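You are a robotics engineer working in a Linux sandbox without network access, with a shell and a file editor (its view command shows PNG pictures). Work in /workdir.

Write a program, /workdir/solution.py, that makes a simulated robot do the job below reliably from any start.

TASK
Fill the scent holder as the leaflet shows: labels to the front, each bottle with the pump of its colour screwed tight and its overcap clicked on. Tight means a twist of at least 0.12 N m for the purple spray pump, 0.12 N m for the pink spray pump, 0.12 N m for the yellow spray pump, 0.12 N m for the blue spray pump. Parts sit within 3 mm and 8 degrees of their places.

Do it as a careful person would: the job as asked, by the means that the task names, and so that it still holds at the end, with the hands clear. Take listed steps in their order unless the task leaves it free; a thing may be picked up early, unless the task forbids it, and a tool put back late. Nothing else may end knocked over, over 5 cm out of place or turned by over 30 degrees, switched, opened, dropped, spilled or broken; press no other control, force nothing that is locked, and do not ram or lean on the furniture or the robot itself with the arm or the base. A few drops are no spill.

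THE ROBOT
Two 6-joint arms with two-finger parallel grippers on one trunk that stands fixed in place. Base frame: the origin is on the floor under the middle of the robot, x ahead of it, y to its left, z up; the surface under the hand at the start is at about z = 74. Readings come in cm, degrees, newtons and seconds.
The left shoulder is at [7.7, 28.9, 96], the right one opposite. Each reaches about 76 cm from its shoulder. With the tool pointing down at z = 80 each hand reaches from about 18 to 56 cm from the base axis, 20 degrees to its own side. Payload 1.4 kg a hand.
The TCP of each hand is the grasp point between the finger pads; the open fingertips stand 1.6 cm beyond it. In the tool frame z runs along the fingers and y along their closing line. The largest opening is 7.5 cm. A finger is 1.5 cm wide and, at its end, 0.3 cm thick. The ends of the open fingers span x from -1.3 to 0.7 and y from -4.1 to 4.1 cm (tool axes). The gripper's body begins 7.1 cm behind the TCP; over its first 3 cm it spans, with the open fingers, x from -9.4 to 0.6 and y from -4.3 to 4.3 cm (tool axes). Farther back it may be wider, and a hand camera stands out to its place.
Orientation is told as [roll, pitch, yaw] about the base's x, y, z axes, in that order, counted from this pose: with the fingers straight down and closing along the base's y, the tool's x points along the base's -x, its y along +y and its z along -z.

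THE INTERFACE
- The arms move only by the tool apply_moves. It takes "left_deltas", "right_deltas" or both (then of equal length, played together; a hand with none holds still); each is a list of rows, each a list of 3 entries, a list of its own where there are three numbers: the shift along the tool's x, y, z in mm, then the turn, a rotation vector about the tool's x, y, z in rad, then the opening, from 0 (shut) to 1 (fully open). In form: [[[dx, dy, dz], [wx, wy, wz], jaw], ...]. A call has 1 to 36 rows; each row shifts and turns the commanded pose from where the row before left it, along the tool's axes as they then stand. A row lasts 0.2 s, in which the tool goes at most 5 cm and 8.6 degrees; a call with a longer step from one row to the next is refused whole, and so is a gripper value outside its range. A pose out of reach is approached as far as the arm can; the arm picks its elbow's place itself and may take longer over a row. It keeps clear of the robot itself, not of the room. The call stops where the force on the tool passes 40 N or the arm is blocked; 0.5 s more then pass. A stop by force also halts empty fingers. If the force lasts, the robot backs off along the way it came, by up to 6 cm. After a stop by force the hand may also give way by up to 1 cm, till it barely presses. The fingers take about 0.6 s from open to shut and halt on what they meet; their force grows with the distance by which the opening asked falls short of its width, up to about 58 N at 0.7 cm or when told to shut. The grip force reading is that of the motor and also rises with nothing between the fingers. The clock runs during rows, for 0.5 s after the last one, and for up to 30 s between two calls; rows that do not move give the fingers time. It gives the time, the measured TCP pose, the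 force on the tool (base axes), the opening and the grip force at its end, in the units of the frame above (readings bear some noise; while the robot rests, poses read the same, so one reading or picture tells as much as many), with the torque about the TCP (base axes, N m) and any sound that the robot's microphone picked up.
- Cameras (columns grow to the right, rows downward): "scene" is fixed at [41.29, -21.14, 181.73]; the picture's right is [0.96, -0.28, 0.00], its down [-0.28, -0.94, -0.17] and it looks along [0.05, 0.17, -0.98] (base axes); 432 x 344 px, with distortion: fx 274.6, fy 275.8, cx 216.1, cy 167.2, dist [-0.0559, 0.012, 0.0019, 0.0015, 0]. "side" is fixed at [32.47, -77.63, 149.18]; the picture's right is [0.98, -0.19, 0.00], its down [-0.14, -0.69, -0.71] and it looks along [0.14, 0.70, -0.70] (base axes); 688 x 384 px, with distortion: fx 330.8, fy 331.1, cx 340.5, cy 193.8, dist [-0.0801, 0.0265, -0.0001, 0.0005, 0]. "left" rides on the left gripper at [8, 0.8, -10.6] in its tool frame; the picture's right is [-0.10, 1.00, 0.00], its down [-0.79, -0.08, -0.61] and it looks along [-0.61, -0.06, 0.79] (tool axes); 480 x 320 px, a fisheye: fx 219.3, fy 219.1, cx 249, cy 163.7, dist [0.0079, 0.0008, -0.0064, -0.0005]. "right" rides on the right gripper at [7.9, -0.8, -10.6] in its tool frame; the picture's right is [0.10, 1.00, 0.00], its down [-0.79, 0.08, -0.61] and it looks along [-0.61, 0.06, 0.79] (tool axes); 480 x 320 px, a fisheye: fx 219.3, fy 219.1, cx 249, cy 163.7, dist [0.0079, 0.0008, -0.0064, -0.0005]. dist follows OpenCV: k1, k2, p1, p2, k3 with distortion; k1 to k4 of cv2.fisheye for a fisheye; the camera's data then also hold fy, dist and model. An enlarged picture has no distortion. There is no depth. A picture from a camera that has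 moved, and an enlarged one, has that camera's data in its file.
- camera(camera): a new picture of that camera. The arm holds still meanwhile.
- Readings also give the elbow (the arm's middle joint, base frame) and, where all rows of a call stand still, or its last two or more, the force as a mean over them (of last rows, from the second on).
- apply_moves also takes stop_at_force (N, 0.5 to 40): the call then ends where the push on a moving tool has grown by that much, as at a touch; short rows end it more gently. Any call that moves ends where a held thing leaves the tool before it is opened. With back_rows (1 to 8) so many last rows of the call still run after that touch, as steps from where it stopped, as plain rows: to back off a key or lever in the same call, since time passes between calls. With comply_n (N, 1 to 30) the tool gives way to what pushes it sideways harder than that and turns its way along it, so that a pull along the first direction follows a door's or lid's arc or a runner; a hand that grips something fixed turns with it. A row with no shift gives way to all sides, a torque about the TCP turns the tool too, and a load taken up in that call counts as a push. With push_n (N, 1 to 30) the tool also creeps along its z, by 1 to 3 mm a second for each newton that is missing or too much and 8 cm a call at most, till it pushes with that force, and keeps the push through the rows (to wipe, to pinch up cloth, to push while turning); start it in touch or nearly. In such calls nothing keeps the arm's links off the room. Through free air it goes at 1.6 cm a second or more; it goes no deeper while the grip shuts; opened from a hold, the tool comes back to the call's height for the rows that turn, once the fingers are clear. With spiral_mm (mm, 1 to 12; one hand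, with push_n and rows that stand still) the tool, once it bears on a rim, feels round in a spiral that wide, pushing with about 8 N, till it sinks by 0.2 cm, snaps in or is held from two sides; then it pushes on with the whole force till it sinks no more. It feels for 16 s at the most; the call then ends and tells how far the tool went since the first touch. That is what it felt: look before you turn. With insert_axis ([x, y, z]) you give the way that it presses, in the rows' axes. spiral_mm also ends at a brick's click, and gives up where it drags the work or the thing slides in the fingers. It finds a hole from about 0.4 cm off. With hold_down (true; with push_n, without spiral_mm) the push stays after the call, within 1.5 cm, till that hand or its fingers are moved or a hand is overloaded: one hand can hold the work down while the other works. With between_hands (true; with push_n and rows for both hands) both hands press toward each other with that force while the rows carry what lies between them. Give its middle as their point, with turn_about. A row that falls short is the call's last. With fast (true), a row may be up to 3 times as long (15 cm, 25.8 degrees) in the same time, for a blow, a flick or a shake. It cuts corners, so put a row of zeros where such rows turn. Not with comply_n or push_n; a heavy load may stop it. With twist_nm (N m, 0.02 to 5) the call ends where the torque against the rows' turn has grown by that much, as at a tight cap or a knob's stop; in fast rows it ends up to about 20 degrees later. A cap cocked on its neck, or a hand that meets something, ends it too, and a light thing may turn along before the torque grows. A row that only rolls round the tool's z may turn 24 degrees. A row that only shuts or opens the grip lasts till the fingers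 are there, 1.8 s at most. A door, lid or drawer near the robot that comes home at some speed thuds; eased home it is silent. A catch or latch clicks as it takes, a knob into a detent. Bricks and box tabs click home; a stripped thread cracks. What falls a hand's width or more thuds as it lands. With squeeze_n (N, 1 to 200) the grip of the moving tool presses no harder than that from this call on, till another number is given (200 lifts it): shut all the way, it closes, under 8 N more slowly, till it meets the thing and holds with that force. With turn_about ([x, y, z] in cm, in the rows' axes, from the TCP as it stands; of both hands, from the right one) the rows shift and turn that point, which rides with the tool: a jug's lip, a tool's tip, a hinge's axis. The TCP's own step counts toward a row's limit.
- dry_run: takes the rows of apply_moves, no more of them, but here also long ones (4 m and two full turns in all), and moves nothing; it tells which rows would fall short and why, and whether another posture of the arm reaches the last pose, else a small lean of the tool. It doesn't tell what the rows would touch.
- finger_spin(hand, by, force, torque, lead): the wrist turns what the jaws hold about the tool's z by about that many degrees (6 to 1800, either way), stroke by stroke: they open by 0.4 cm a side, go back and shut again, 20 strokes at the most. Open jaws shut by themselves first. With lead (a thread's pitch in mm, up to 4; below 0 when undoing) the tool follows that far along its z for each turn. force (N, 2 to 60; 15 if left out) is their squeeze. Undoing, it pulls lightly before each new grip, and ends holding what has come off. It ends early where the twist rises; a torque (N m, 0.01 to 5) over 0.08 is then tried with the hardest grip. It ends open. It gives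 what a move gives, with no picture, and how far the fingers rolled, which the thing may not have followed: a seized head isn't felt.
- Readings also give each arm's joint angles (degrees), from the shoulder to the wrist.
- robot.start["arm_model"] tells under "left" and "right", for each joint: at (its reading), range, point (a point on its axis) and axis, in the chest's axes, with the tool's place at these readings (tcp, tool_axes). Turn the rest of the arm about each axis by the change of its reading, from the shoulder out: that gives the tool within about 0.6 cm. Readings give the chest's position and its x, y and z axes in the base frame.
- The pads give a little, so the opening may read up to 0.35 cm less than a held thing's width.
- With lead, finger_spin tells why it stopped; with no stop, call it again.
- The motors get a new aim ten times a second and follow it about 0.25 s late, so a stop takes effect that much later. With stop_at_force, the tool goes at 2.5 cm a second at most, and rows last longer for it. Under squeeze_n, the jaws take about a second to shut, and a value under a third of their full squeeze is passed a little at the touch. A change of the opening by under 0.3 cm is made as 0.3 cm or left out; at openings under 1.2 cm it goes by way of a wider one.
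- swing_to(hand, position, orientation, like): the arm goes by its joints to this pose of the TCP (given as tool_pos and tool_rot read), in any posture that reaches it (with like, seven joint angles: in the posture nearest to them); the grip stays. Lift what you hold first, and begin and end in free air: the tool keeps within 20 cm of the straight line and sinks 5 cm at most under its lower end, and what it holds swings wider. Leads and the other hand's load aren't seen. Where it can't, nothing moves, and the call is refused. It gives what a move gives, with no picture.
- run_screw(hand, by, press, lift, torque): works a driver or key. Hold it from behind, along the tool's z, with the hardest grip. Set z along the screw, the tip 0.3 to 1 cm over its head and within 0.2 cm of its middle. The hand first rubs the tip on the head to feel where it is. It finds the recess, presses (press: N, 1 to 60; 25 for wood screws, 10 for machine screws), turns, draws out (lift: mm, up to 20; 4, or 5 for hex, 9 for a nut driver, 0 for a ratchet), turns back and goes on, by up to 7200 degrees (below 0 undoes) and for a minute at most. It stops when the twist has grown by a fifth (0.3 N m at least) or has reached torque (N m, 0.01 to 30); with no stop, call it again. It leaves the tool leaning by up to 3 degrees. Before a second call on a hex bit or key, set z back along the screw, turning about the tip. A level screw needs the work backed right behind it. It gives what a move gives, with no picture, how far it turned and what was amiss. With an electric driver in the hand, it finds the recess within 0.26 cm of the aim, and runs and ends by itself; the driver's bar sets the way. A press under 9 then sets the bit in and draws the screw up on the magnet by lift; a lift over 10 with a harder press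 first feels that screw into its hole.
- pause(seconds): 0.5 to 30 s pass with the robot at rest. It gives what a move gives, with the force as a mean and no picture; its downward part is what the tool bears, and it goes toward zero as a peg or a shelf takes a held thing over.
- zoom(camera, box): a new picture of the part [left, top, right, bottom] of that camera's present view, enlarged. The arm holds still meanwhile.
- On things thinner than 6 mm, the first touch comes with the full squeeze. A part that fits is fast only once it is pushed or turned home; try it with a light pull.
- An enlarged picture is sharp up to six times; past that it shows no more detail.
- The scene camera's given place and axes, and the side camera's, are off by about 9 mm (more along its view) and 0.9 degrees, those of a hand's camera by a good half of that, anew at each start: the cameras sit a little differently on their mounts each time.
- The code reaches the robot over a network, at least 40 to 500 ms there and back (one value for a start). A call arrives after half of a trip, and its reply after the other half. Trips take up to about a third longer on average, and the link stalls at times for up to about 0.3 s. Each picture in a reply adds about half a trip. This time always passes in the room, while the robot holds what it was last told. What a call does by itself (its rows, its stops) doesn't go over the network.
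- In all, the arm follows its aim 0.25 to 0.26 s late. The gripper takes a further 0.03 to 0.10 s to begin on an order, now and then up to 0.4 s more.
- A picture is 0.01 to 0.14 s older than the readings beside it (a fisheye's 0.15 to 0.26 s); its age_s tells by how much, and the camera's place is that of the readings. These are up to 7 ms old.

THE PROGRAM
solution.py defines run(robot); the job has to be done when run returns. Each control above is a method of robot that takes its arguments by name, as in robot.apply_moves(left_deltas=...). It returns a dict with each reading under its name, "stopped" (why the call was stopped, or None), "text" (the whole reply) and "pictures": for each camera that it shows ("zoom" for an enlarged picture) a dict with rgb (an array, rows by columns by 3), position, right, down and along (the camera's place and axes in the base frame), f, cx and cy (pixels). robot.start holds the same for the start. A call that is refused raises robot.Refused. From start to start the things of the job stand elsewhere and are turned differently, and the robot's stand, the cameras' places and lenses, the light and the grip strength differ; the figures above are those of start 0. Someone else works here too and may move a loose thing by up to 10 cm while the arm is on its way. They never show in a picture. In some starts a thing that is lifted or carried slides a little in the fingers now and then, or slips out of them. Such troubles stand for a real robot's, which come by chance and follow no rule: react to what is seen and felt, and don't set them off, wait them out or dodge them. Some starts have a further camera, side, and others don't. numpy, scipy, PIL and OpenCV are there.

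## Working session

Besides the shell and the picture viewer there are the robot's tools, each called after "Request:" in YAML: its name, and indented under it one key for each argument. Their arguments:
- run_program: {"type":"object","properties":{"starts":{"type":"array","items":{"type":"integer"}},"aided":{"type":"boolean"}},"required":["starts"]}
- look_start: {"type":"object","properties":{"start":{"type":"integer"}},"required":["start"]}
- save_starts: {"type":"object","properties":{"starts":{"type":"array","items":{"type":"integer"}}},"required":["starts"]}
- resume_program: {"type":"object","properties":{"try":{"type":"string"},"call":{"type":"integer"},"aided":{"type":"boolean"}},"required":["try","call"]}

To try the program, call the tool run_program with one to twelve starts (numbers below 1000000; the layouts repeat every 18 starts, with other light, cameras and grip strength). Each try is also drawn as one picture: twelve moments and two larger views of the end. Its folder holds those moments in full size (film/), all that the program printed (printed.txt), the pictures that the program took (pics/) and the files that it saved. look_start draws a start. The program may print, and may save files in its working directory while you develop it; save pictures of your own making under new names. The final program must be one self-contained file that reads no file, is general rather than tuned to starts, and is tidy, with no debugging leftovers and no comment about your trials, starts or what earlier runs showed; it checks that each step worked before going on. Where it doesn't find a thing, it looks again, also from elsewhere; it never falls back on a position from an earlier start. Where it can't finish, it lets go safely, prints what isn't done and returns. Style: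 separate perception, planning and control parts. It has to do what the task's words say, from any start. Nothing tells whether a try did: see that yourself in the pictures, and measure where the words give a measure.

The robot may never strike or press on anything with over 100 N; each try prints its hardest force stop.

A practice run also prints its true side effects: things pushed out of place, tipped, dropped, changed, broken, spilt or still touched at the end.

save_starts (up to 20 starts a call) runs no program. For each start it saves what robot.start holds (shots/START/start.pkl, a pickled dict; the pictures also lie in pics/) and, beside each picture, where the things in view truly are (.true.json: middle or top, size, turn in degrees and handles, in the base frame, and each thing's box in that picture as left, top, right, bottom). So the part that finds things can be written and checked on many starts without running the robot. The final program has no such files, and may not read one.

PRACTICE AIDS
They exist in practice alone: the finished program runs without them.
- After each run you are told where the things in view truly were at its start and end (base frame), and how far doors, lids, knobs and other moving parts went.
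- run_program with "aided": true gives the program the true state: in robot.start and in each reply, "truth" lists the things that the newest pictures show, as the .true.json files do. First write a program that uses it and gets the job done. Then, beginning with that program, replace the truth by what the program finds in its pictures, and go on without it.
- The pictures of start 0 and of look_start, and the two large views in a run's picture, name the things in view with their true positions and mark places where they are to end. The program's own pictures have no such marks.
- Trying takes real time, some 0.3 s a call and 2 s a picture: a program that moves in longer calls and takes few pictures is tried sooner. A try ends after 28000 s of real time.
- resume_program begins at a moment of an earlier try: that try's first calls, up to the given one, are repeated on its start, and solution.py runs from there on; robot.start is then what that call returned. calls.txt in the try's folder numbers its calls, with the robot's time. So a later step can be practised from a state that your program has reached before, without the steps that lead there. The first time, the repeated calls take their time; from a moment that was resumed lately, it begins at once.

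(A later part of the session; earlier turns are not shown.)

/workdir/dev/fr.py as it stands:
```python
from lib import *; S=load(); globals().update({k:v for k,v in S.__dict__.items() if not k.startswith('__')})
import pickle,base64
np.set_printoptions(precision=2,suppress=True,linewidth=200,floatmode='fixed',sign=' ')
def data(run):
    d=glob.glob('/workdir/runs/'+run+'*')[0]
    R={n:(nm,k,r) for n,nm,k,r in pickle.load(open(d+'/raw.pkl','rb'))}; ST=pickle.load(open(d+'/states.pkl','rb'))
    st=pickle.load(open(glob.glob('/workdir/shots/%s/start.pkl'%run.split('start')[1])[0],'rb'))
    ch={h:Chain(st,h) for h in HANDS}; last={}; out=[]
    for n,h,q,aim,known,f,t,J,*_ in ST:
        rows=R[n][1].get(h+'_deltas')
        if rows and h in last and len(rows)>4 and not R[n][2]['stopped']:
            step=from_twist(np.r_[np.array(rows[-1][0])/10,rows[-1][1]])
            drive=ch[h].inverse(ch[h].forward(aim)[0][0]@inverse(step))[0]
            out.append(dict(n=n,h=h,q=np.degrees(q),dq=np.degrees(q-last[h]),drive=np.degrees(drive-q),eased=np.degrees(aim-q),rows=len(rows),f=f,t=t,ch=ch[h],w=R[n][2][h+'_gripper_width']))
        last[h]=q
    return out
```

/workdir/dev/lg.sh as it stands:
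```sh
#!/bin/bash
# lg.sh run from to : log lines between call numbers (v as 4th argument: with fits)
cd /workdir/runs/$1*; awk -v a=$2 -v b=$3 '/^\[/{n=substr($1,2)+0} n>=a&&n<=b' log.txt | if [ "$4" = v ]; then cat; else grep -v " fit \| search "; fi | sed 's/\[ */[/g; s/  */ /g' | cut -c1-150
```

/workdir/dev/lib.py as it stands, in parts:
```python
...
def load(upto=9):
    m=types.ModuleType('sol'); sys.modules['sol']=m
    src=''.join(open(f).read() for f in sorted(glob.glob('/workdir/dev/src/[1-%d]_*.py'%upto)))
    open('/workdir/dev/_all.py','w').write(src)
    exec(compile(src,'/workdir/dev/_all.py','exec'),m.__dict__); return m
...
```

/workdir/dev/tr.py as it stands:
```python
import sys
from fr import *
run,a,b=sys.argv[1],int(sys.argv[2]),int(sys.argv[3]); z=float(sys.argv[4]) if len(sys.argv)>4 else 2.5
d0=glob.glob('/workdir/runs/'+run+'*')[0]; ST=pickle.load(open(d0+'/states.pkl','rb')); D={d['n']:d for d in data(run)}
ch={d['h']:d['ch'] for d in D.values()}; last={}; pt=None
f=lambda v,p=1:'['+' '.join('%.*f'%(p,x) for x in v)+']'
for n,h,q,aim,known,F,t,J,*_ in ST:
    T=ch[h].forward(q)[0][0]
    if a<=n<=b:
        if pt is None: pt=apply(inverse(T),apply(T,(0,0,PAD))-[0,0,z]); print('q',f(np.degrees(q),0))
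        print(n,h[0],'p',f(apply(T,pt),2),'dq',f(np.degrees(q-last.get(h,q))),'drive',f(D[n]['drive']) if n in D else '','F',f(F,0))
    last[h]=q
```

```bash
cd /workdir/dev; ./lg.sh 038_start10 715 747 ; python3 tr.py 038_start10 725 743; python3 - <<'EOF'
import pickle,numpy as np,glob,collections,re
R=pickle.load(open('/workdir/runs/038_start10/raw.pkl','rb'))
for n,name,k,r in R:
    if 738<=n<=748 and name=='apply_moves':
        rows=k['right_deltas']; print(n,len(rows),np.round(np.sum([x[0] for x in rows],0),1),np.round(np.degrees(np.sum([x[1] for x in rows],0)),1),r['right_joint angles'],r['right_tool_pos'],r['right_wrist_force'],r['right_gripper_width'])
print(R[742][3]['text']); print([k for k in R[742][3]])
for f in sorted(glob.glob('/workdir/runs/038*/raw.pkl')):
    R=pickle.load(open(f,'rb'))
    for n,name,k,r in R:
        for l in r['text'].split('\n'):
            if 'reach' in l or 'short' in l: print(f.split('/')[-2],n,l[:330])
EOF
```

```text
[716 1383s] PLAN pink pump xyz [54.7 -17.73 81.39] yaw 97.0 lean 0.0 right xyz [54.6 -18.2 83.4] head 77 lean 30 final
[716 1383s] pick right pink pump xyz [-0.4 0.2 2. ] head -20 lean 30
[716 1383s] go right xyz [54.6 -18.2 88.4] head 77 lean 30
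[727 1404s] settle [0.24 -0.48 2.02] -> [0.11 -0.33 1.99] 0.69 in 6
[734 1417s] settle [-0.19 -0.42 0.32] -> [-0.16 -0.6 0.37] 0.72 in 6
[741 1429s] settle [-0.29 -0.41 0.17] -> [-0.29 -0.48 0.19] 0.59 in 6
[747 1445s] held 1 0.94 [0.02 0.01 -0.06] [0.74 -0.79 0.01] xyz [54.35 -17.6 86.83] yaw 96.1 lean 2.0
[747 1445s] insert right pink pump
[747 1445s] go right xyz [46.9 7.5 95.2] head 35 lean 33
q [9 45 75 38 60 -62]
725 r p [56.46 -16.33 81.45] dq [-0.1 -0.0 0.0 -0.3 -0.0 0.0] drive [0.6 2.2 -7.7 9.0 3.0 -0.4] F [4 1 1]
726 r p [56.38 -16.30 81.31] dq [0.1 0.0 0.3 -0.2 0.0 -0.0] drive [0.5 2.1 -8.0 9.2 3.0 -0.4] F [2 0 1]
727 r p [56.37 -16.30 81.30] dq [0.0 0.0 0.0 0.0 -0.0 0.0] drive [0.5 2.1 -7.9 9.1 3.0 -0.4] F [3 0 1]
728 r p [56.67 -16.20 80.73] dq [-0.0 1.2 -0.7 -0.4 -0.2 -0.0] drive [0.5 4.6 -7.6 8.6 3.2 -0.8] F [-4 -0 3]
729 r p [56.67 -16.16 80.70] dq [0.0 0.0 0.0 -0.1 -0.0 0.0] drive [0.5 4.0 -5.6 6.6 3.2 -0.5] F [2 -1 8]
730 r p [56.66 -16.06 80.68] dq [-0.0 -0.0 0.2 -0.2 -0.4 -0.0] drive [0.5 4.0 -5.8 6.8 3.5 -0.5] F [4 -1 8]
731 r p [56.65 -16.13 80.67] dq [-0.1 0.0 0.0 0.0 -0.2 0.0] drive [0.7 3.9 -5.7 6.8 3.8 -0.5] F [4 -1 8]
732 r p [56.62 -16.00 80.69] dq [0.1 -0.0 0.1 -0.1 -0.2 0.0] drive [1.0 4.0 -5.8 6.9 3.9 -0.5] F [2 -1 8]
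733 r p [56.62 -16.00 80.69] dq [0.0 0.0 0.0 0.0 0.0 0.0] drive [0.8 3.9 -5.8 6.8 3.9 -0.5] F [2 -1 6]
734 r p [56.63 -16.00 80.69] dq [0.0 -0.0 0.0 -0.1 -0.0 0.0] drive [0.7 3.9 -5.8 6.9 3.9 -0.5] F [1 -1 7]
736 r p [56.63 -15.95 80.68] dq [0.0 0.0 -0.0 0.1 -0.2 -0.5] drive [1.1 4.4 -6.2 7.6 3.5 -1.6] F [1 -2 9]
737 r p [56.65 -15.93 80.68] dq [0.0 0.0 0.0 0.0 -0.1 -0.6] drive [1.1 4.4 -6.3 7.6 3.7 -1.7] F [-0 -1 7]
738 r p [56.65 -15.93 80.68] dq [0.0 0.0 -0.0 0.1 0.0 -0.2] drive [1.1 4.4 -6.3 7.5 3.7 -1.5] F [2 -1 9]
739 r p [56.66 -15.92 80.67] dq [0.0 -0.0 0.0 -0.1 -0.0 0.0] drive [1.1 4.4 -6.3 7.5 3.8 -1.2] F [0 -1 7]
740 r p [56.66 -15.93 80.67] dq [-0.0 -0.0 0.0 0.0 0.0 0.0] drive [1.1 4.4 -6.3 7.5 3.8 -1.1] F [2 -1 8]
741 r p [56.66 -15.92 80.68] dq [-0.0 -0.0 0.0 -0.0 -0.1 -0.0] drive [1.1 4.4 -6.3 7.5 3.8 -1.1] F [3 -1 8]
742 r p [56.50 -15.69 80.65] dq [0.1 -0.1 0.3 -0.2 -0.6 0.1] drive  F [-1 -2 7]
743 r p [56.64 -15.67 81.00] dq [-0.0 -1.5 2.4 -2.5 -0.1 -0.2] drive [0.9 0.1 -7.3 8.6 4.0 -1.0] F [6 -0 1]
738 5 [ 0.2 -0.1 -0.1] [ 0.  0. -0.] [9.2, 46.2, 0.0, 75.2, 37.0, 58.8, -63.1] [56.43, -16.47, 83.89] [1.8, -1.1, 8.9] 4.26
739 5 [ 0.1 -0.  -0.1] [0.  0.  0.1] [9.2, 46.2, 0.0, 75.2, 36.9, 58.8, -63.1] [56.43, -16.46, 83.89] [0.3, -1.3, 7.4] 4.26
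740 5 [ 0.1  0.1 -0.1] [ 0. -0.  0.] [9.2, 46.2, 0.0, 75.2, 36.9, 58.8, -63.1] [56.43, -16.47, 83.89] [2.4, -0.7, 8.5] 4.26
741 5 [ 0.1  0.1 -0.1] [0. 0. 0.] [9.2, 46.2, 0.0, 75.3, 36.9, 58.7, -63.1] [56.44, -16.47, 83.89] [3.4, -1.2, 8.2] 4.26
742 4 [0. 0. 0.] [0. 0. 0.] [9.3, 46.1, 0.0, 75.6, 36.7, 58.1, -63.0] [56.3, -16.27, 83.86] [-1.3, -1.9, 6.9] 2.58
743 9 [-22.4  -5.  -20.7] [ 2.1 -3.8 -1.6] [9.2, 44.6, 0.0, 78.0, 34.2, 58.0, -63.2] [56.34, -16.26, 84.2] [6.0, -0.3, 0.8] 2.58
744 12 [-12.1  -2.4 -17. ] [0.  0.  0.9] [9.2, 42.6, 0.0, 78.5, 35.5, 57.9, -62.7] [55.89, -16.37, 85.43] [-1.7, 0.7, -2.3] 2.58
745 14 [-5.4  0.2 -9.1] [-1.   0.4  0. ] [9.2, 42.5, 0.0, 75.6, 39.9, 57.7, -63.3] [55.73, -16.35, 86.69] [-0.5, 0.2, -1.3] 2.58
746 16 [-11.7  -1.2 -16.4] [-0.1  0.   0.6] [9.1, 40.5, 0.0, 72.2, 44.4, 57.6, -63.3] [55.87, -16.38, 89.7] [-1.4, -0.4, 0.4] 2.58
748 25 [-157.4  197.2   52.2] [21.5  1.4 35.7] [45.1, 39.2, 0.0, 64.6, 34.3, 95.5, 7.6] [46.73, 9.45, 95.62] [0.3, 0.3, 0.9] 2.58
clock: 1434.5
left_tool_pos: [20.34, 51.4, 97.18]
left_tool_rot: [-1.9, -2.6, 60.7]
left_wrist_force: [0.7, -0.7, 0.2]
left_ft_torque: [-0.03, -0.02, -0.01]
left_gripper_width: 3.84
left_grasp_force: 0.1
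left_joint angles: [-57.8, 3.9, 0.0, 102.1, 71.3, 88.2, 2.9]
left_elbow: [8.01, 33.18, 122.32]
right_tool_pos: [56.34, -16.26, 84.2]
right_tool_rot: [-9.7, -37.8, 82.5]
right_wrist_force: [6.0, -0.3, 0.8]
right_ft_torque: [-0.1, 0.14, -0.04]
right_gripper_width: 2.58
right_grasp_force: 17.0
right_joint angles: [9.2, 44.6, 0.0, 78.0, 34.2, 58.0, -63.2]
right_elbow: [26.29, -26.7, 114.82]
right joints allow a turn about the tool's z of: [190.0, -50.0]
chest position: [-0.01, 0.01, 96.01]
chest axes: [[1.0, 0.0, 0.0], [0.0, 1.0, 0.0], [0.0, 0.0, 1.0]]
['stopped', 'text', 'clock', 'left_tool_pos', 'left_tool_rot', 'left_wrist_force', 'left_ft_torque', 'left_gripper_width', 'left_grasp_force', 'left_joint angles', 'left_elbow', 'right_tool_pos', 'right_tool_rot', 'right_wrist_force', 'right_ft_torque', 'right_gripper_width', 'right_grasp_force', 'right_joint angles', 'right_elbow', "right joints allow a turn about the tool's z of", 'chest position', 'chest axes']
038_start10 560 right hand out of reach, approached as far as the arm can: row 1 (row 1: the arm can't take that pose from this posture; short by 0.0 cm and 4.0 degrees)
```

```bash
cd /workdir/dev; python3 tr.py 038_start10 548 566;  python3 tr.py 038_start10 370 398; cat fr.py | head -40; python3 - <<'EOF'
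import pickle,numpy as np,glob,collections,re
R=pickle.load(open('/workdir/runs/038_start10/raw.pkl','rb'))
for n,name,k,r in R:
    if 557<=n<=564 and name=='apply_moves':
        rows=k['right_deltas']; print(n,len(rows),np.round(np.sum([x[0] for x in rows],0),1),np.round(np.degrees(np.sum([x[1] for x in rows],0)),1),r['right_joint angles'],r['right_tool_pos'],r['right_wrist_force'],r['right_gripper_width'])
s=pickle.load(open(glob.glob('/workdir/shots/*/start.pkl')[0],'rb')); print(s['arm_model']['right']['range'])
EOF
```

```text
q [48 50 65 20 87 -1]
548 r p [46.62 16.50 85.47] dq [0.0 0.6 0.1 -0.2 0.0 -0.0] drive [-0.1 -0.4 -0.6 0.6 0.1 -0.0] F [1 1 -1]
551 r p [46.65 16.43 85.45] dq [-0.0 -0.0 0.0 0.0 0.1 -0.0] drive [-0.1 0.0 -0.4 0.5 -0.1 -0.0] F [-2 -3 -1]
552 r p [46.60 16.33 85.38] dq [-0.0 0.0 -0.0 0.3 -0.0 0.0] drive  F [-1 -1 -1]
553 r p [46.58 16.34 85.38] dq [-0.0 -0.0 0.0 0.0 -0.2 -0.0] drive  F [-3 -2 -1]
554 r p [46.56 16.35 85.23] dq [0.0 0.1 0.0 -0.1 -0.0 0.0] drive  F [0 0 2]
555 r p [46.53 16.27 84.86] dq [-0.0 0.3 0.2 -0.1 0.0 -0.0] drive  F [-4 -4 1]
556 r p [46.50 16.31 84.81] dq [0.0 0.1 -0.0 -0.0 -0.0 0.0] drive  F [-5 -5 2]
557 r p [46.58 16.35 84.77] dq [-0.1 0.1 0.0 -0.3 -0.1 -0.0] drive  F [-4 -6 2]
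558 r p [46.67 16.44 84.69] dq [-0.0 0.2 -0.1 -0.3 -0.0 0.0] drive  F [-4 -4 2]
559 r p [46.72 16.50 84.67] dq [0.1 0.2 -0.2 -0.0 0.2 -0.0] drive  F [-7 -7 3]
560 r p [46.81 16.57 84.92] dq [0.0 -0.1 -0.3 0.1 0.1 0.0] drive  F [3 2 1]
561 r p [46.33 15.92 87.15] dq [-0.0 -5.8 6.9 -3.9 0.1 -0.1] drive [-0.1 3.1 -12.1 10.7 -0.3 0.1] F [-2 -3 -2]
562 r p [46.53 16.28 89.38] dq [-0.0 -0.2 -4.6 4.6 -0.2 0.2] drive [-0.1 7.0 -13.4 11.8 -0.5 0.6] F [-4 -6 -1]
563 r p [46.53 16.29 89.39] dq [0.0 0.0 -0.1 0.0 -0.0 0.0] drive  F [-6 -5 -1]
564 r p [46.24 15.84 91.89] dq [-0.0 -5.3 5.6 -3.8 0.1 -0.0] drive [-0.1 3.9 -11.8 10.3 -0.2 0.2] F [1 1 1]
566 r p [19.03 -50.67 89.08] dq [-108.6 -33.1 39.8 42.7 -1.8 -1.2] drive [2.8 -4.1 -7.4 10.5 3.7 3.6] F [1 -0 0]
q [48 51 63 20 88 -1]
370 r p [47.14 16.61 85.43] dq [0.1 -0.0 0.0 0.0 0.2 -0.0] drive  F [-0 -0 -0]
371 r p [47.14 16.63 85.45] dq [0.0 -0.0 -0.0 -0.0 -0.0 0.0] drive  F [1 1 -1]
372 r p [47.20 16.56 85.46] dq [0.0 -0.0 -0.0 0.1 0.4 0.0] drive  F [0 -1 -1]
373 r p [47.16 16.60 85.31] dq [0.1 0.1 0.1 -0.2 0.0 -0.0] drive  F [-1 -2 0]
374 r p [47.16 16.58 85.27] dq [-0.0 0.0 0.1 -0.0 0.0 -0.0] drive  F [-4 -3 0]
375 r p [47.15 16.57 85.21] dq [0.0 0.1 -0.0 0.0 -0.0 0.0] drive  F [-4 -5 1]
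376 r p [47.14 16.57 85.11] dq [0.0 0.1 -0.0 -0.0 -0.0 0.0] drive  F [-4 -3 1]
377 r p [47.08 16.55 84.80] dq [-0.0 0.2 0.1 -0.1 -0.1 0.1] drive  F [-6 -7 1]
378 r p [47.09 16.57 84.79] dq [0.0 0.1 -0.1 0.0 -0.0 0.0] drive  F [-3 -4 3]
379 r p [47.22 16.66 85.60] dq [0.0 -0.6 -0.4 0.3 0.1 -0.1] drive [0.0 -2.2 -0.2 -0.2 -0.2 0.2] F [6 5 -2]
380 r p [47.20 16.64 85.51] dq [0.0 0.0 0.2 -0.1 0.0 -0.0] drive  F [0 -1 -2]
383 r p [46.96 16.97 85.61] dq [0.2 -0.0 -0.1 -0.2 -0.5 0.2] drive [-0.1 -0.8 -0.5 0.3 0.4 -0.1] F [2 2 -1]
384 r p [46.96 16.85 85.52] dq [0.0 0.0 0.1 0.2 0.4 0.0] drive [-0.1 -0.8 -0.6 0.0 -0.4 0.1] F [-3 -3 -2]
385 r p [47.09 16.91 85.65] dq [-0.0 -0.0 -0.1 -0.2 0.0 -0.0] drive [-0.1 -0.8 -0.4 0.3 -0.2 0.1] F [1 1 -0]
386 r p [47.12 16.78 85.59] dq [-0.1 0.0 0.0 0.2 -0.0 0.0] drive  F [0 1 -1]
387 r p [47.07 16.79 85.59] dq [0.0 -0.1 0.1 -0.0 -0.1 0.0] drive [-0.2 -0.8 -0.6 0.2 0.0 0.1] F [-2 -1 -1]
388 r p [47.04 16.84 85.64] dq [0.0 -0.0 -0.0 -0.0 -0.1 0.0] drive [-0.1 -0.8 -0.5 0.2 -0.0 0.1] F [-2 -1 -1]
389 r p [47.01 16.87 85.51] dq [0.0 0.1 0.0 -0.1 -0.0 0.0] drive  F [-0 -1 2]
390 r p [47.00 16.86 85.46] dq [-0.0 0.0 0.1 -0.1 -0.1 -0.0] drive  F [-4 -5 0]
391 r p [46.99 16.87 85.41] dq [0.0 0.1 -0.1 0.1 0.0 -0.0] drive  F [-1 -0 2]
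392 r p [46.98 16.77 84.99] dq [-0.0 0.3 0.1 -0.1 0.0 -0.0] drive  F [-4 -4 1]
393 r p [46.94 16.77 84.81] dq [0.0 0.2 -0.0 -0.0 -0.0 0.0] drive  F [-5 -5 2]
394 r p [46.96 16.82 84.81] dq [0.0 0.1 -0.1 -0.1 -0.0 0.0] drive  F [-1 -2 2]
395 r p [46.96 16.80 84.76] dq [-0.0 0.0 0.1 -0.0 0.0 -0.0] drive  F [-4 -6 2]
396 r p [46.91 16.85 84.73] dq [0.1 0.0 0.0 -0.1 0.0 -0.0] drive  F [-8 -8 2]
397 r p [47.07 16.93 85.55] dq [-0.0 -0.6 -0.5 0.4 0.1 0.0] drive [-0.1 -2.2 -0.1 -0.3 -0.3 0.1] F [5 6 -1]
398 r p [47.06 16.89 85.43] dq [-0.0 -0.0 0.3 -0.2 -0.1 -0.0] drive  F [-2 -2 -1]
from lib import *; S=load(); globals().update({k:v for k,v in S.__dict__.items() if not k.startswith('__')})
import pickle,base64
np.set_printoptions(precision=2,suppress=True,linewidth=200,floatmode='fixed',sign=' ')
def data(run):
    d=glob.glob('/workdir/runs/'+run+'*')[0]
    R={n:(nm,k,r) for n,nm,k,r in pickle.load(open(d+'/raw.pkl','rb'))}; ST=pickle.load(open(d+'/states.pkl','rb'))
    st=pickle.load(open(glob.glob('/workdir/shots/%s/start.pkl'%run.split('start')[1])[0],'rb'))
    ch={h:Chain(st,h) for h in HANDS}; last={}; out=[]
    for n,h,q,aim,known,f,t,J,*_ in ST:
        rows=R[n][1].get(h+'_deltas')
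        if rows and h in last and len(rows)>4 and not R[n][2]['stopped']:
            step=from_twist(np.r_[np.array(rows[-1][0])/10,rows[-1][1]])
            drive=ch[h].inverse(ch[h].forward(aim)[0][0]@inverse(step))[0]
            out.append(dict(n=n,h=h,q=np.degrees(q),dq=np.degrees(q-last[h]),drive=np.degrees(drive-q),eased=np.degrees(aim-q),rows=len(rows),f=f,t=t,ch=ch[h],w=R[n][2][h+'_gripper_width']))
        last[h]=q
    return out
557 4 [ 2.8 -0.   2.2] [-0.   0.3  0. ] [48.1, 50.2, 0.0, 65.0, 19.5, 87.1, -1.3] [46.21, 15.86, 87.9] [-4.4, -5.6, 1.9] 2.55
558 4 [ 2.8 -0.   2.2] [-0.   0.3  0. ] [48.0, 50.4, 0.0, 64.9, 19.2, 87.1, -1.3] [46.29, 15.95, 87.82] [-3.7, -3.9, 1.7] 2.55
559 4 [ 2.8 -0.   2.2] [-0.   0.3  0. ] [48.1, 50.6, 0.0, 64.7, 19.2, 87.3, -1.3] [46.34, 16.01, 87.8] [-7.4, -6.8, 2.7] 2.55
560 2 [0. 0. 0.] [0. 0. 0.] [48.1, 50.5, 0.0, 64.4, 19.3, 87.4, -1.3] [46.41, 16.07, 88.05] [2.7, 2.3, 1.3] 4.26
561 8 [-52.    0.8 -41.8] [ 0.1 -4.5 -0.2] [48.1, 44.7, 0.0, 71.3, 15.4, 87.5, -1.4] [45.82, 15.31, 90.24] [-2.4, -2.6, -1.9] 4.26
562 8 [-6.3  0.9 -5.9] [-0.1  1.5  0.4] [48.1, 44.5, 0.0, 66.7, 20.0, 87.3, -1.2] [46.03, 15.65, 92.47] [-4.0, -5.6, -1.1] 4.26
563 4 [0. 0. 0.] [0. 0. 0.] [48.1, 44.5, 0.0, 66.6, 20.0, 87.3, -1.2] [46.03, 15.66, 92.48] [-5.6, -5.4, -1.4] 4.26
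564 6 [-14.2   0.8 -22.3] [ 0.1 -4.1 -0.2] [48.1, 39.2, 0.0, 72.2, 16.2, 87.4, -1.2] [45.61, 15.07, 94.92] [1.3, 1.2, 1.2] 4.26
[[-148.0, 173.0], [-88.0, 118.0], [0.0, 0.0], [2.0, 175.0], [-88.0, 88.0], [2.0, 178.0], [-118.0, 118.0]]
```

```bash
cd /workdir/dev && ls src && wc -l src/* && cat src/1_geometry*
```

```text
1_geometry.py
2_perception.py
3_planning.py
4_control.py
5_job.py
   401 src/1_geometry.py
   660 src/2_perception.py
   311 src/3_planning.py
   265 src/4_control.py
   655 src/5_job.py
  2292 total
"""Fill the scent holder: the bottles first, then their pumps, then their overcaps.

Lengths are in cm and angles in degrees, except joint angles and twists (radians).
Poses are 4 x 4 matrices in the base frame.

Parts of the file: geometry, perception, planning, control, and the job itself.
"""
import itertools
from collections import namedtuple
from contextlib import suppress
from functools import cached_property, lru_cache

import cv2
import numpy as np
from scipy.ndimage import maximum_filter1d
from scipy.optimize import least_squares
from scipy.spatial import ConvexHull
from scipy.spatial.transform import Rotation

# ======================================================================================
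# Geometry
# ======================================================================================

TABLE = 74.0
HANDS = ("left", "right")
COLOURS = ("purple", "pink", "yellow", "blue")
UP = np.array([0.0, 0.0, 1.0])
TOOL_DOWN = np.diag([-1.0, 1.0, -1.0])
FULL_OPENING = 7.5
# In the tool frame: how far along the fingers they grip, and the corner with which they press.
PAD, FINGERTIP = 0.9, np.array([0.5, 0.0, 1.6])

BOTTLE_HALF, BOTTLE_BEVEL, SHOULDER, BOTTLE_HEIGHT, NECK_RADIUS = 2.1, 0.42, 7.78, 9.8, 0.975
COLLAR_RADIUS, COLLAR_HEIGHT, PUMP_HEIGHT, TUBE_LENGTH = 1.35, 1.57, 3.97, 6.8
PUMP_SEAT, THREAD_START, THREAD_PITCH, FERRULE_HEIGHT = 8.5, 9.1, 0.3, 0.86
CAP_RADIUS, CAP_HEIGHT, CAP_SEAT = 1.235, 3.0, PUMP_SEAT + COLLAR_HEIGHT
# A pump is on its thread, and a cap over the ferrule, if no higher than this above its seat.
ENGAGED = {"pump": 0.98, "cap": 0.55}
HOLDER_HALF, HOLDER_HEIGHT, POCKET_FLOOR = (3.6, 14.6), 2.95, 0.8
POCKETS, POCKET_HALF = (10.8, 3.6, -3.6, -10.8), 2.22
STAND_HALF, STAND_HEIGHT = (11.0, 2.8), 7.4
STAND_SLOTS = (-8.4, -2.8, 2.8, 8.4)


class Setback(Exception):
    """A step did not go as planned; the scene has to be looked at again."""


# A fit to a picture that shows too little may also fail in its arithmetic.
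TROUBLE = (Setback, ValueError, cv2.error)


def ask(robot, control, **arguments):
    try:
        return getattr(robot, control)(**arguments)
    except robot.Refused as refusal:
        raise Setback(f"{control} was refused: {refusal}") from refusal


def pose(rotation=None, position=(0, 0, 0)):
    out = np.eye(4)
    out[:3, 3] = position
    if rotation is not None:
        out[:3, :3] = rotation
    return out


def shift(x=0.0, y=0.0, z=0.0):
    return pose(None, (x, y, z))


def inverse(T):
    return pose(T[:3, :3].T, -T[:3, :3].T @ T[:3, 3])


def apply(T, points):
    return np.asarray(points, float) @ T[:3, :3].T + T[:3, 3]


def turn(axes, *angles):
    """A pose that only turns, about the named moving axes."""
    return pose(Rotation.from_euler(axes, angles if len(axes) > 1 else angles[0],
                                    degrees=True).as_matrix())


def from_twist(x):
    return pose(Rotation.from_rotvec(x[3:]).as_matrix(), x[:3])


def to_twist(T):
    return np.r_[T[:3, 3], Rotation.from_matrix(T[:3, :3]).as_rotvec()]


def adjoint(T):
    """Carries a twist given in the frame T over into T's parent frame."""
    rotation = T[:3, :3]
    return np.block([[rotation, np.cross(T[:3, 3], rotation.T).T], [np.zeros((3, 3)), rotation]])


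def yaw_of(T):
    return np.degrees(np.arctan2(T[1, 0], T[0, 0]))


def heading_of(tool):
    return np.degrees(np.arctan2(-tool[0, 1], tool[1, 1]))


def lean_of(T):
    return np.degrees(np.arccos(np.clip(T[2, 2], -1, 1)))


def is_lying(T):
    return abs(T[2, 2]) < 0.8


def levelled(T):
    """The pose turned about its own z so that its y is level."""
    return T @ turn("Z", wrap(np.degrees(np.arctan2(T[2, 1], T[2, 0])), 180))


def wrap(angle, period=360.0):
    return (angle + period / 2) % period - period / 2


def distance(A, B):
    return np.linalg.norm(A[:3, 3] - B[:3, 3])


def standing(x, y, yaw=0.0, z=TABLE):
    return shift(x, y, z) @ turn("Z", yaw)


def tool_pose(position, heading, lean):
    """The tool with a level closing line, its fingers leaning toward `heading`."""
    return shift(*position) @ turn("ZY", heading, -lean) @ pose(TOOL_DOWN)


class Solid:
    """A convex piece of a thing. With `facing` it is a flat mark seen from one side."""

    def __init__(self, points, paint, facing=None):
        self.points = np.asarray(points, float)
        self.paint = paint
        self.facing = None if facing is None else np.array(facing, float)
        self.middle = self.points.mean(0)
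        self.radius = np.linalg.norm(self.points - self.middle, axis=1).max()

    @cached_property
    def planes(self):
        if len(self.points) <= 12:
            return np.unique(ConvexHull(self.points).equations.round(4), axis=0)
        normals = np.vstack([lathe((1, 0), steps=16), UP, -UP])
        return np.c_[normals, -(self.points @ normals.T).max(0)]

    def gap(self, points):
        """How far these points lie outside the solid, at the least."""
        return (points @ self.planes[:, :3].T + self.planes[:, 3]).max(-1)

    def entry(self, eye, points, margin=0.0):
        """How far along each sight line (1 at its point) the solid begins; inf if missed."""
        start = self.planes[:, :3] @ eye + self.planes[:, 3] - margin
        slope = (points - eye) @ self.planes[:, :3].T
        t = -start / np.where(slope == 0, 1e-12, slope)
        near = np.where(slope < 0, t, -np.inf).max(1)
        far = np.where(slope >= 0, t, np.inf).min(1)
        return np.where((near < far) & (far > 0), near, np.inf)


def lathe(*profile, steps=32):
    a = np.arange(steps) * 2 * np.pi / steps
    return np.vstack([np.c_[r * np.cos(a), r * np.sin(a), np.full(steps, z)] for r, z in profile])


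def rounded_square(half_x, half_y, radius, z):
    a = np.linspace(0, np.pi / 2, 4)
    return np.vstack([np.c_[sx * (half_x - radius + radius * np.cos(a)),
                            sy * (half_y - radius + radius * np.sin(a)), np.full(4, z)]
                      for sx in (-1, 1) for sy in (-1, 1)])


def corners(xs, ys, zs):
    return np.array(list(itertools.product(xs, ys, zs)), float)


@lru_cache(None)
def bottle_shape(colour, label=False):
    r = 0.5
    body = [rounded_square(*[BOTTLE_HALF - r + r * np.sin(a)] * 2, r * np.sin(a) + 1e-3, z)
            for a in np.linspace(0, np.pi / 2, 4)
            for z in (r - r * np.cos(a), SHOULDER - r + r * np.cos(a))]
    shape = [Solid(np.vstack(body), colour),
             Solid(lathe((NECK_RADIUS, SHOULDER), (NECK_RADIUS, BOTTLE_HEIGHT)), colour),
             Solid(lathe((0.68, BOTTLE_HEIGHT)), "hole", UP)]
    if label:
        shape.append(Solid(corners((-1.605, 1.605), [-BOTTLE_HALF - 0.02], (2.98, 6.8)), "white",
                           (0, -1, 0)))
    return tuple(shape)


@lru_cache(None)
def pump_shape(colour, tube=False):
    shape = [Solid(lathe((COLLAR_RADIUS, 0), (COLLAR_RADIUS, COLLAR_HEIGHT - 0.1),
                         (COLLAR_RADIUS - 0.1, COLLAR_HEIGHT)), colour),
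             Solid(lathe((0.92, COLLAR_HEIGHT), (0.92, 2.33), steps=16), None),
             Solid(lathe((0.7, 2.78), (0.7, PUMP_HEIGHT - 0.08), (0.62, PUMP_HEIGHT)), "any")]
    if tube:
        shape += [Solid(lathe((0.55, 0), (0.55, -0.6), (0.3, -1.5), steps=16), None),
                  Solid(lathe((0.2, 0), (0.2, -TUBE_LENGTH), steps=16), "any")]
    return tuple(shape)


@lru_cache(None)
def cap_shape(colour):
    top = (CAP_RADIUS - 0.105, CAP_HEIGHT)
    return (Solid(lathe((CAP_RADIUS, 0), (CAP_RADIUS, CAP_HEIGHT - 0.1), top), colour),
            Solid(lathe(top), "any", UP), Solid(lathe((CAP_RADIUS - 0.25, 0)), "hole", -UP))


@lru_cache(None)
def holder_shape(plates=()):
    shape = [Solid(np.vstack([rounded_square(*np.subtract(HOLDER_HALF, inset), 0.42, z)
                              for inset, z in ((0.07, 0), (0, 0.15), (0, HOLDER_HEIGHT))]), "wood")]
    opening = corners(*[(-POCKET_HALF, POCKET_HALF)] * 2, [HOLDER_HEIGHT])
    shape += [Solid(opening + [0, y, 0], "hole", UP) for y in POCKETS]
    shape += [Solid(corners([-HOLDER_HALF[0]], (y - 2.9, y + 2.9), (0.475, 2.48)), colour,
                    (-1, 0, 0)) for y, colour in zip(POCKETS, plates)]
    return tuple(shape)


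@lru_cache(None)
def stand_shape():
    return (Solid(np.vstack([rounded_square(*STAND_HALF, 0.25, z) for z in (0, STAND_HEIGHT)]),
                  "wood"),)


@lru_cache(None)
def leaflet_shape():
    board = np.vstack([corners([0], (-21, 21), [0]), corners([14.8], (-21, 21), [26.4])])
    return (Solid(np.vstack([board, board + [0.3, 0, 0]]), "print"),
            Solid(np.vstack([board + [0.5, 0, 0], corners([19.3], (-21, 21), [0])]), None))


def lying(radius, length):
    return shift(z=radius) @ turn("Y", 90) @ shift(z=-length / 2)


# The ways in which each kind may rest on a level top, with the yaws that look different.
RESTS = {"bottle": [(np.eye(4), range(0, 90, 18)), (lying(BOTTLE_HALF, SHOULDER), range(0, 360, 15))],
         "pump": [(lying(COLLAR_RADIUS, COLLAR_HEIGHT), range(0, 360, 15))],
         "cap": [(np.eye(4), [0]), (lying(CAP_RADIUS, CAP_HEIGHT), range(0, 360, 20)),
                 (shift(z=CAP_HEIGHT) @ turn("Y", 180), [0])]}


def raised(shape, height):
    return tuple(Solid(solid.points + height * UP, solid.paint, solid.facing) for solid in shape)


def squeezed(shape, direction, ratio):
    """The shape as it gives way between the fingers."""
    squeeze = np.eye(3) - (1 - ratio) * np.outer(direction, direction)
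    return tuple(Solid(solid.points @ squeeze, solid.paint, solid.facing) for solid in shape)


# Sections of one finger in the tool frame: z, x from and to, y from and to beyond the pad.
FINGER = ((1.6, -0.57, 0.6, 0.01, 0.31), (-0.55, -2.3, 0.6, 0.03, 0.62),
          (-4.0, -5.6, 0.6, 0.29, 1.97), (-5.6, -8.0, 0.6, 0.3, 2.7))


@lru_cache(64)
def finger_shape(opening, sections=len(FINGER)):
    shape = []
    for side in (1, -1):
        cuts = [corners((x0, x1), side * (opening / 2 + np.array([y0, y1])), [z])
                for z, x0, x1, y0, y1 in FINGER[:sections]]
        shape += [Solid(np.vstack(pair), "dark") for pair in zip(cuts, cuts[1:])]
    return tuple(shape)


class Chain:
    """The joints of one arm as the motors read them."""

    MOVING = [0, 1, 3, 4, 5, 6]

    def __init__(self, start, hand):
        model = start["arm_model"][hand]
        chest = pose(np.array(start["chest axes"]).T, start["chest position"])
        self.at = np.radians(np.array(model["at"])[self.MOVING])
        self.limits = np.radians(np.array(model["range"])[self.MOVING]).T
        axes = np.array(model["axis"])[self.MOVING] @ chest[:3, :3].T
        self.axes = axes / np.linalg.norm(axes, axis=1, keepdims=True)
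        self.points = apply(chest, np.array(model["point"])[self.MOVING])
        tool = chest @ pose(np.array(model["tool_axes"]).T, model["tcp"])
        self.tool = pose(Rotation.from_matrix(tool[:3, :3]).as_matrix(), tool[:3, 3])
        along = (self.points[4] - self.points[5]) @ self.axes[5]
        self.wrist = self.points[5] + along * self.axes[5]

    def spin(self, joint, angles):
        return Rotation.from_rotvec(np.outer(angles, self.axes[joint])).as_matrix()

    def forward(self, q):
        """Tool poses, joint points and joint axes for rows of joint angles."""
        q = np.atleast_2d(q)
        frame = np.tile(np.eye(4), (len(q), 1, 1))
        points, axes = [], []
        for j, point in enumerate(self.points):
            points.append(frame[:, :3, :3] @ point + frame[:, :3, 3])
            axes.append(frame[:, :3, :3] @ self.axes[j])
            step = np.tile(np.eye(4), (len(q), 1, 1))
            step[:, :3, :3] = self.spin(j, q[:, j] - self.at[j])
            step[:, :3, 3] = point - step[:, :3, :3] @ point
            frame = frame @ step
        return frame @ self.tool, np.stack(points, 1), np.stack(axes, 1)

    def jacobian(self, q, point):
        """Speed of `point` (cm) and of the tool's turning for each joint."""
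        _, points, axes = self.forward(q)
        return np.vstack([np.cross(axes[0], point - points[0]).T, axes[0].T])

    def angle(self, joint, start, end):
        axis = self.axes[joint]
        return np.arctan2(np.cross(start, end) @ axis,
                          (start * end).sum(-1) - (start @ axis) * (end @ axis))

    def inverse(self, poses):
        """Joint angles with the elbow up for rows of poses; nan where out of reach."""
        poses = np.reshape(poses, (-1, 4, 4))
        p, across = self.points, self.axes[1]
        motion = poses @ inverse(self.tool)
        wrist = motion[:, :3, :3] @ self.wrist + motion[:, :3, 3]
        base = self.angle(0, self.wrist - p[0], wrist - p[0])
        undo = self.spin(0, -base)
        wrist = p[0] + np.einsum("nij,nj->ni", undo, wrist - p[0])
        rest = undo @ motion[:, :3, :3]
        roll_axis = rest @ self.axes[5]
        sense = np.sign(np.cross(self.axes[4], self.axes[5]) @ across)
        swing = sense * (np.arcsin(np.clip(roll_axis @ across, -1, 1))
                         - np.arcsin(self.axes[5] @ across))
        pitch = self.angle(1, self.spin(4, swing) @ self.axes[5], roll_axis)
        rest = self.spin(4, -swing) @ self.spin(1, -pitch) @ rest
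        roll = self.angle(5, across, rest @ across)
        goal = wrist - self.spin(1, pitch) @ (self.wrist - p[3]) - p[1]
        upper, fore = p[2] - p[1], p[3] - p[2]
        upper, fore, goal = (v - np.multiply.outer(v @ across, across) for v in (upper, fore, goal))
        cosine = (((goal ** 2).sum(1) - upper @ upper - fore @ fore)
                  / (2 * np.linalg.norm(upper) * np.linalg.norm(fore)))
        elbow = np.arccos(np.clip(cosine, -1, 1)) - self.angle(2, upper, fore)
        shoulder = self.angle(1, upper + self.spin(2, elbow) @ fore, goal)
        q = self.at + np.c_[base, shoulder, elbow, pitch - shoulder - elbow, swing, roll]
        middle = self.limits.mean(0)
        q = middle + wrap(q - middle, 2 * np.pi)
        q[np.abs(cosine) > 1] = np.nan
        return q


class ArmModel:
    """Where hand and camera truly are: the chain, with joint offsets, sag and camera mount."""

    SPREAD = np.r_[np.radians([1, 1.5, 1.5, 3, 3, 3]), np.radians([0.8, 0.8, 0.8]), [0.4] * 3,
                   [0.5] * 3, np.radians([0.5] * 3)]

    def __init__(self, start, hand):
        self.chain = Chain(start, hand)
        self.errors = np.zeros(len(self.SPREAD))
        self.given_mount = inverse(read_pose(start, hand)) @ camera_pose(start["pictures"][hand])

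    def true_joints(self, q):
        tool, points, _ = self.chain.forward(q)
        lever = np.linalg.norm(tool[:, None, :2, 3] - points[:, 1:4, :2], axis=2)
        true = np.atleast_2d(q) + self.errors[:6]
        true[:, 1:4] += self.errors[6:9] * (lever - [45, 28, 12]) / 25
        return true

    def tools(self, q):
        return shift(*self.errors[9:12]) @ self.chain.forward(self.true_joints(q))[0]

    def tool(self, q):
        return self.tools(q)[0]

    @property
    def mount(self):
        return self.given_mount @ from_twist(self.errors[12:])

    def joints(self, poses):
        """Motor angles that truly bring the tool to these poses; nan where out of reach."""
        true = self.chain.inverse(shift(*-self.errors[9:12]) @ poses)
        q = np.nan_to_num(true)
        for _ in range(3):
            q = q - (self.true_joints(q) - np.nan_to_num(true))
        return np.where(np.isnan(true), np.nan, q)


def read_pose(reading, hand):
    rotation = Rotation.from_euler("xyz", reading[hand + "_tool_rot"], degrees=True).as_matrix()
    return pose(rotation @ TOOL_DOWN, reading[hand + "_tool_pos"])


def camera_pose(data):
    axes = np.array([data["right"], data["down"], data["along"]], float).T
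    return pose(Rotation.from_matrix(axes).as_matrix(), data["position"])
```

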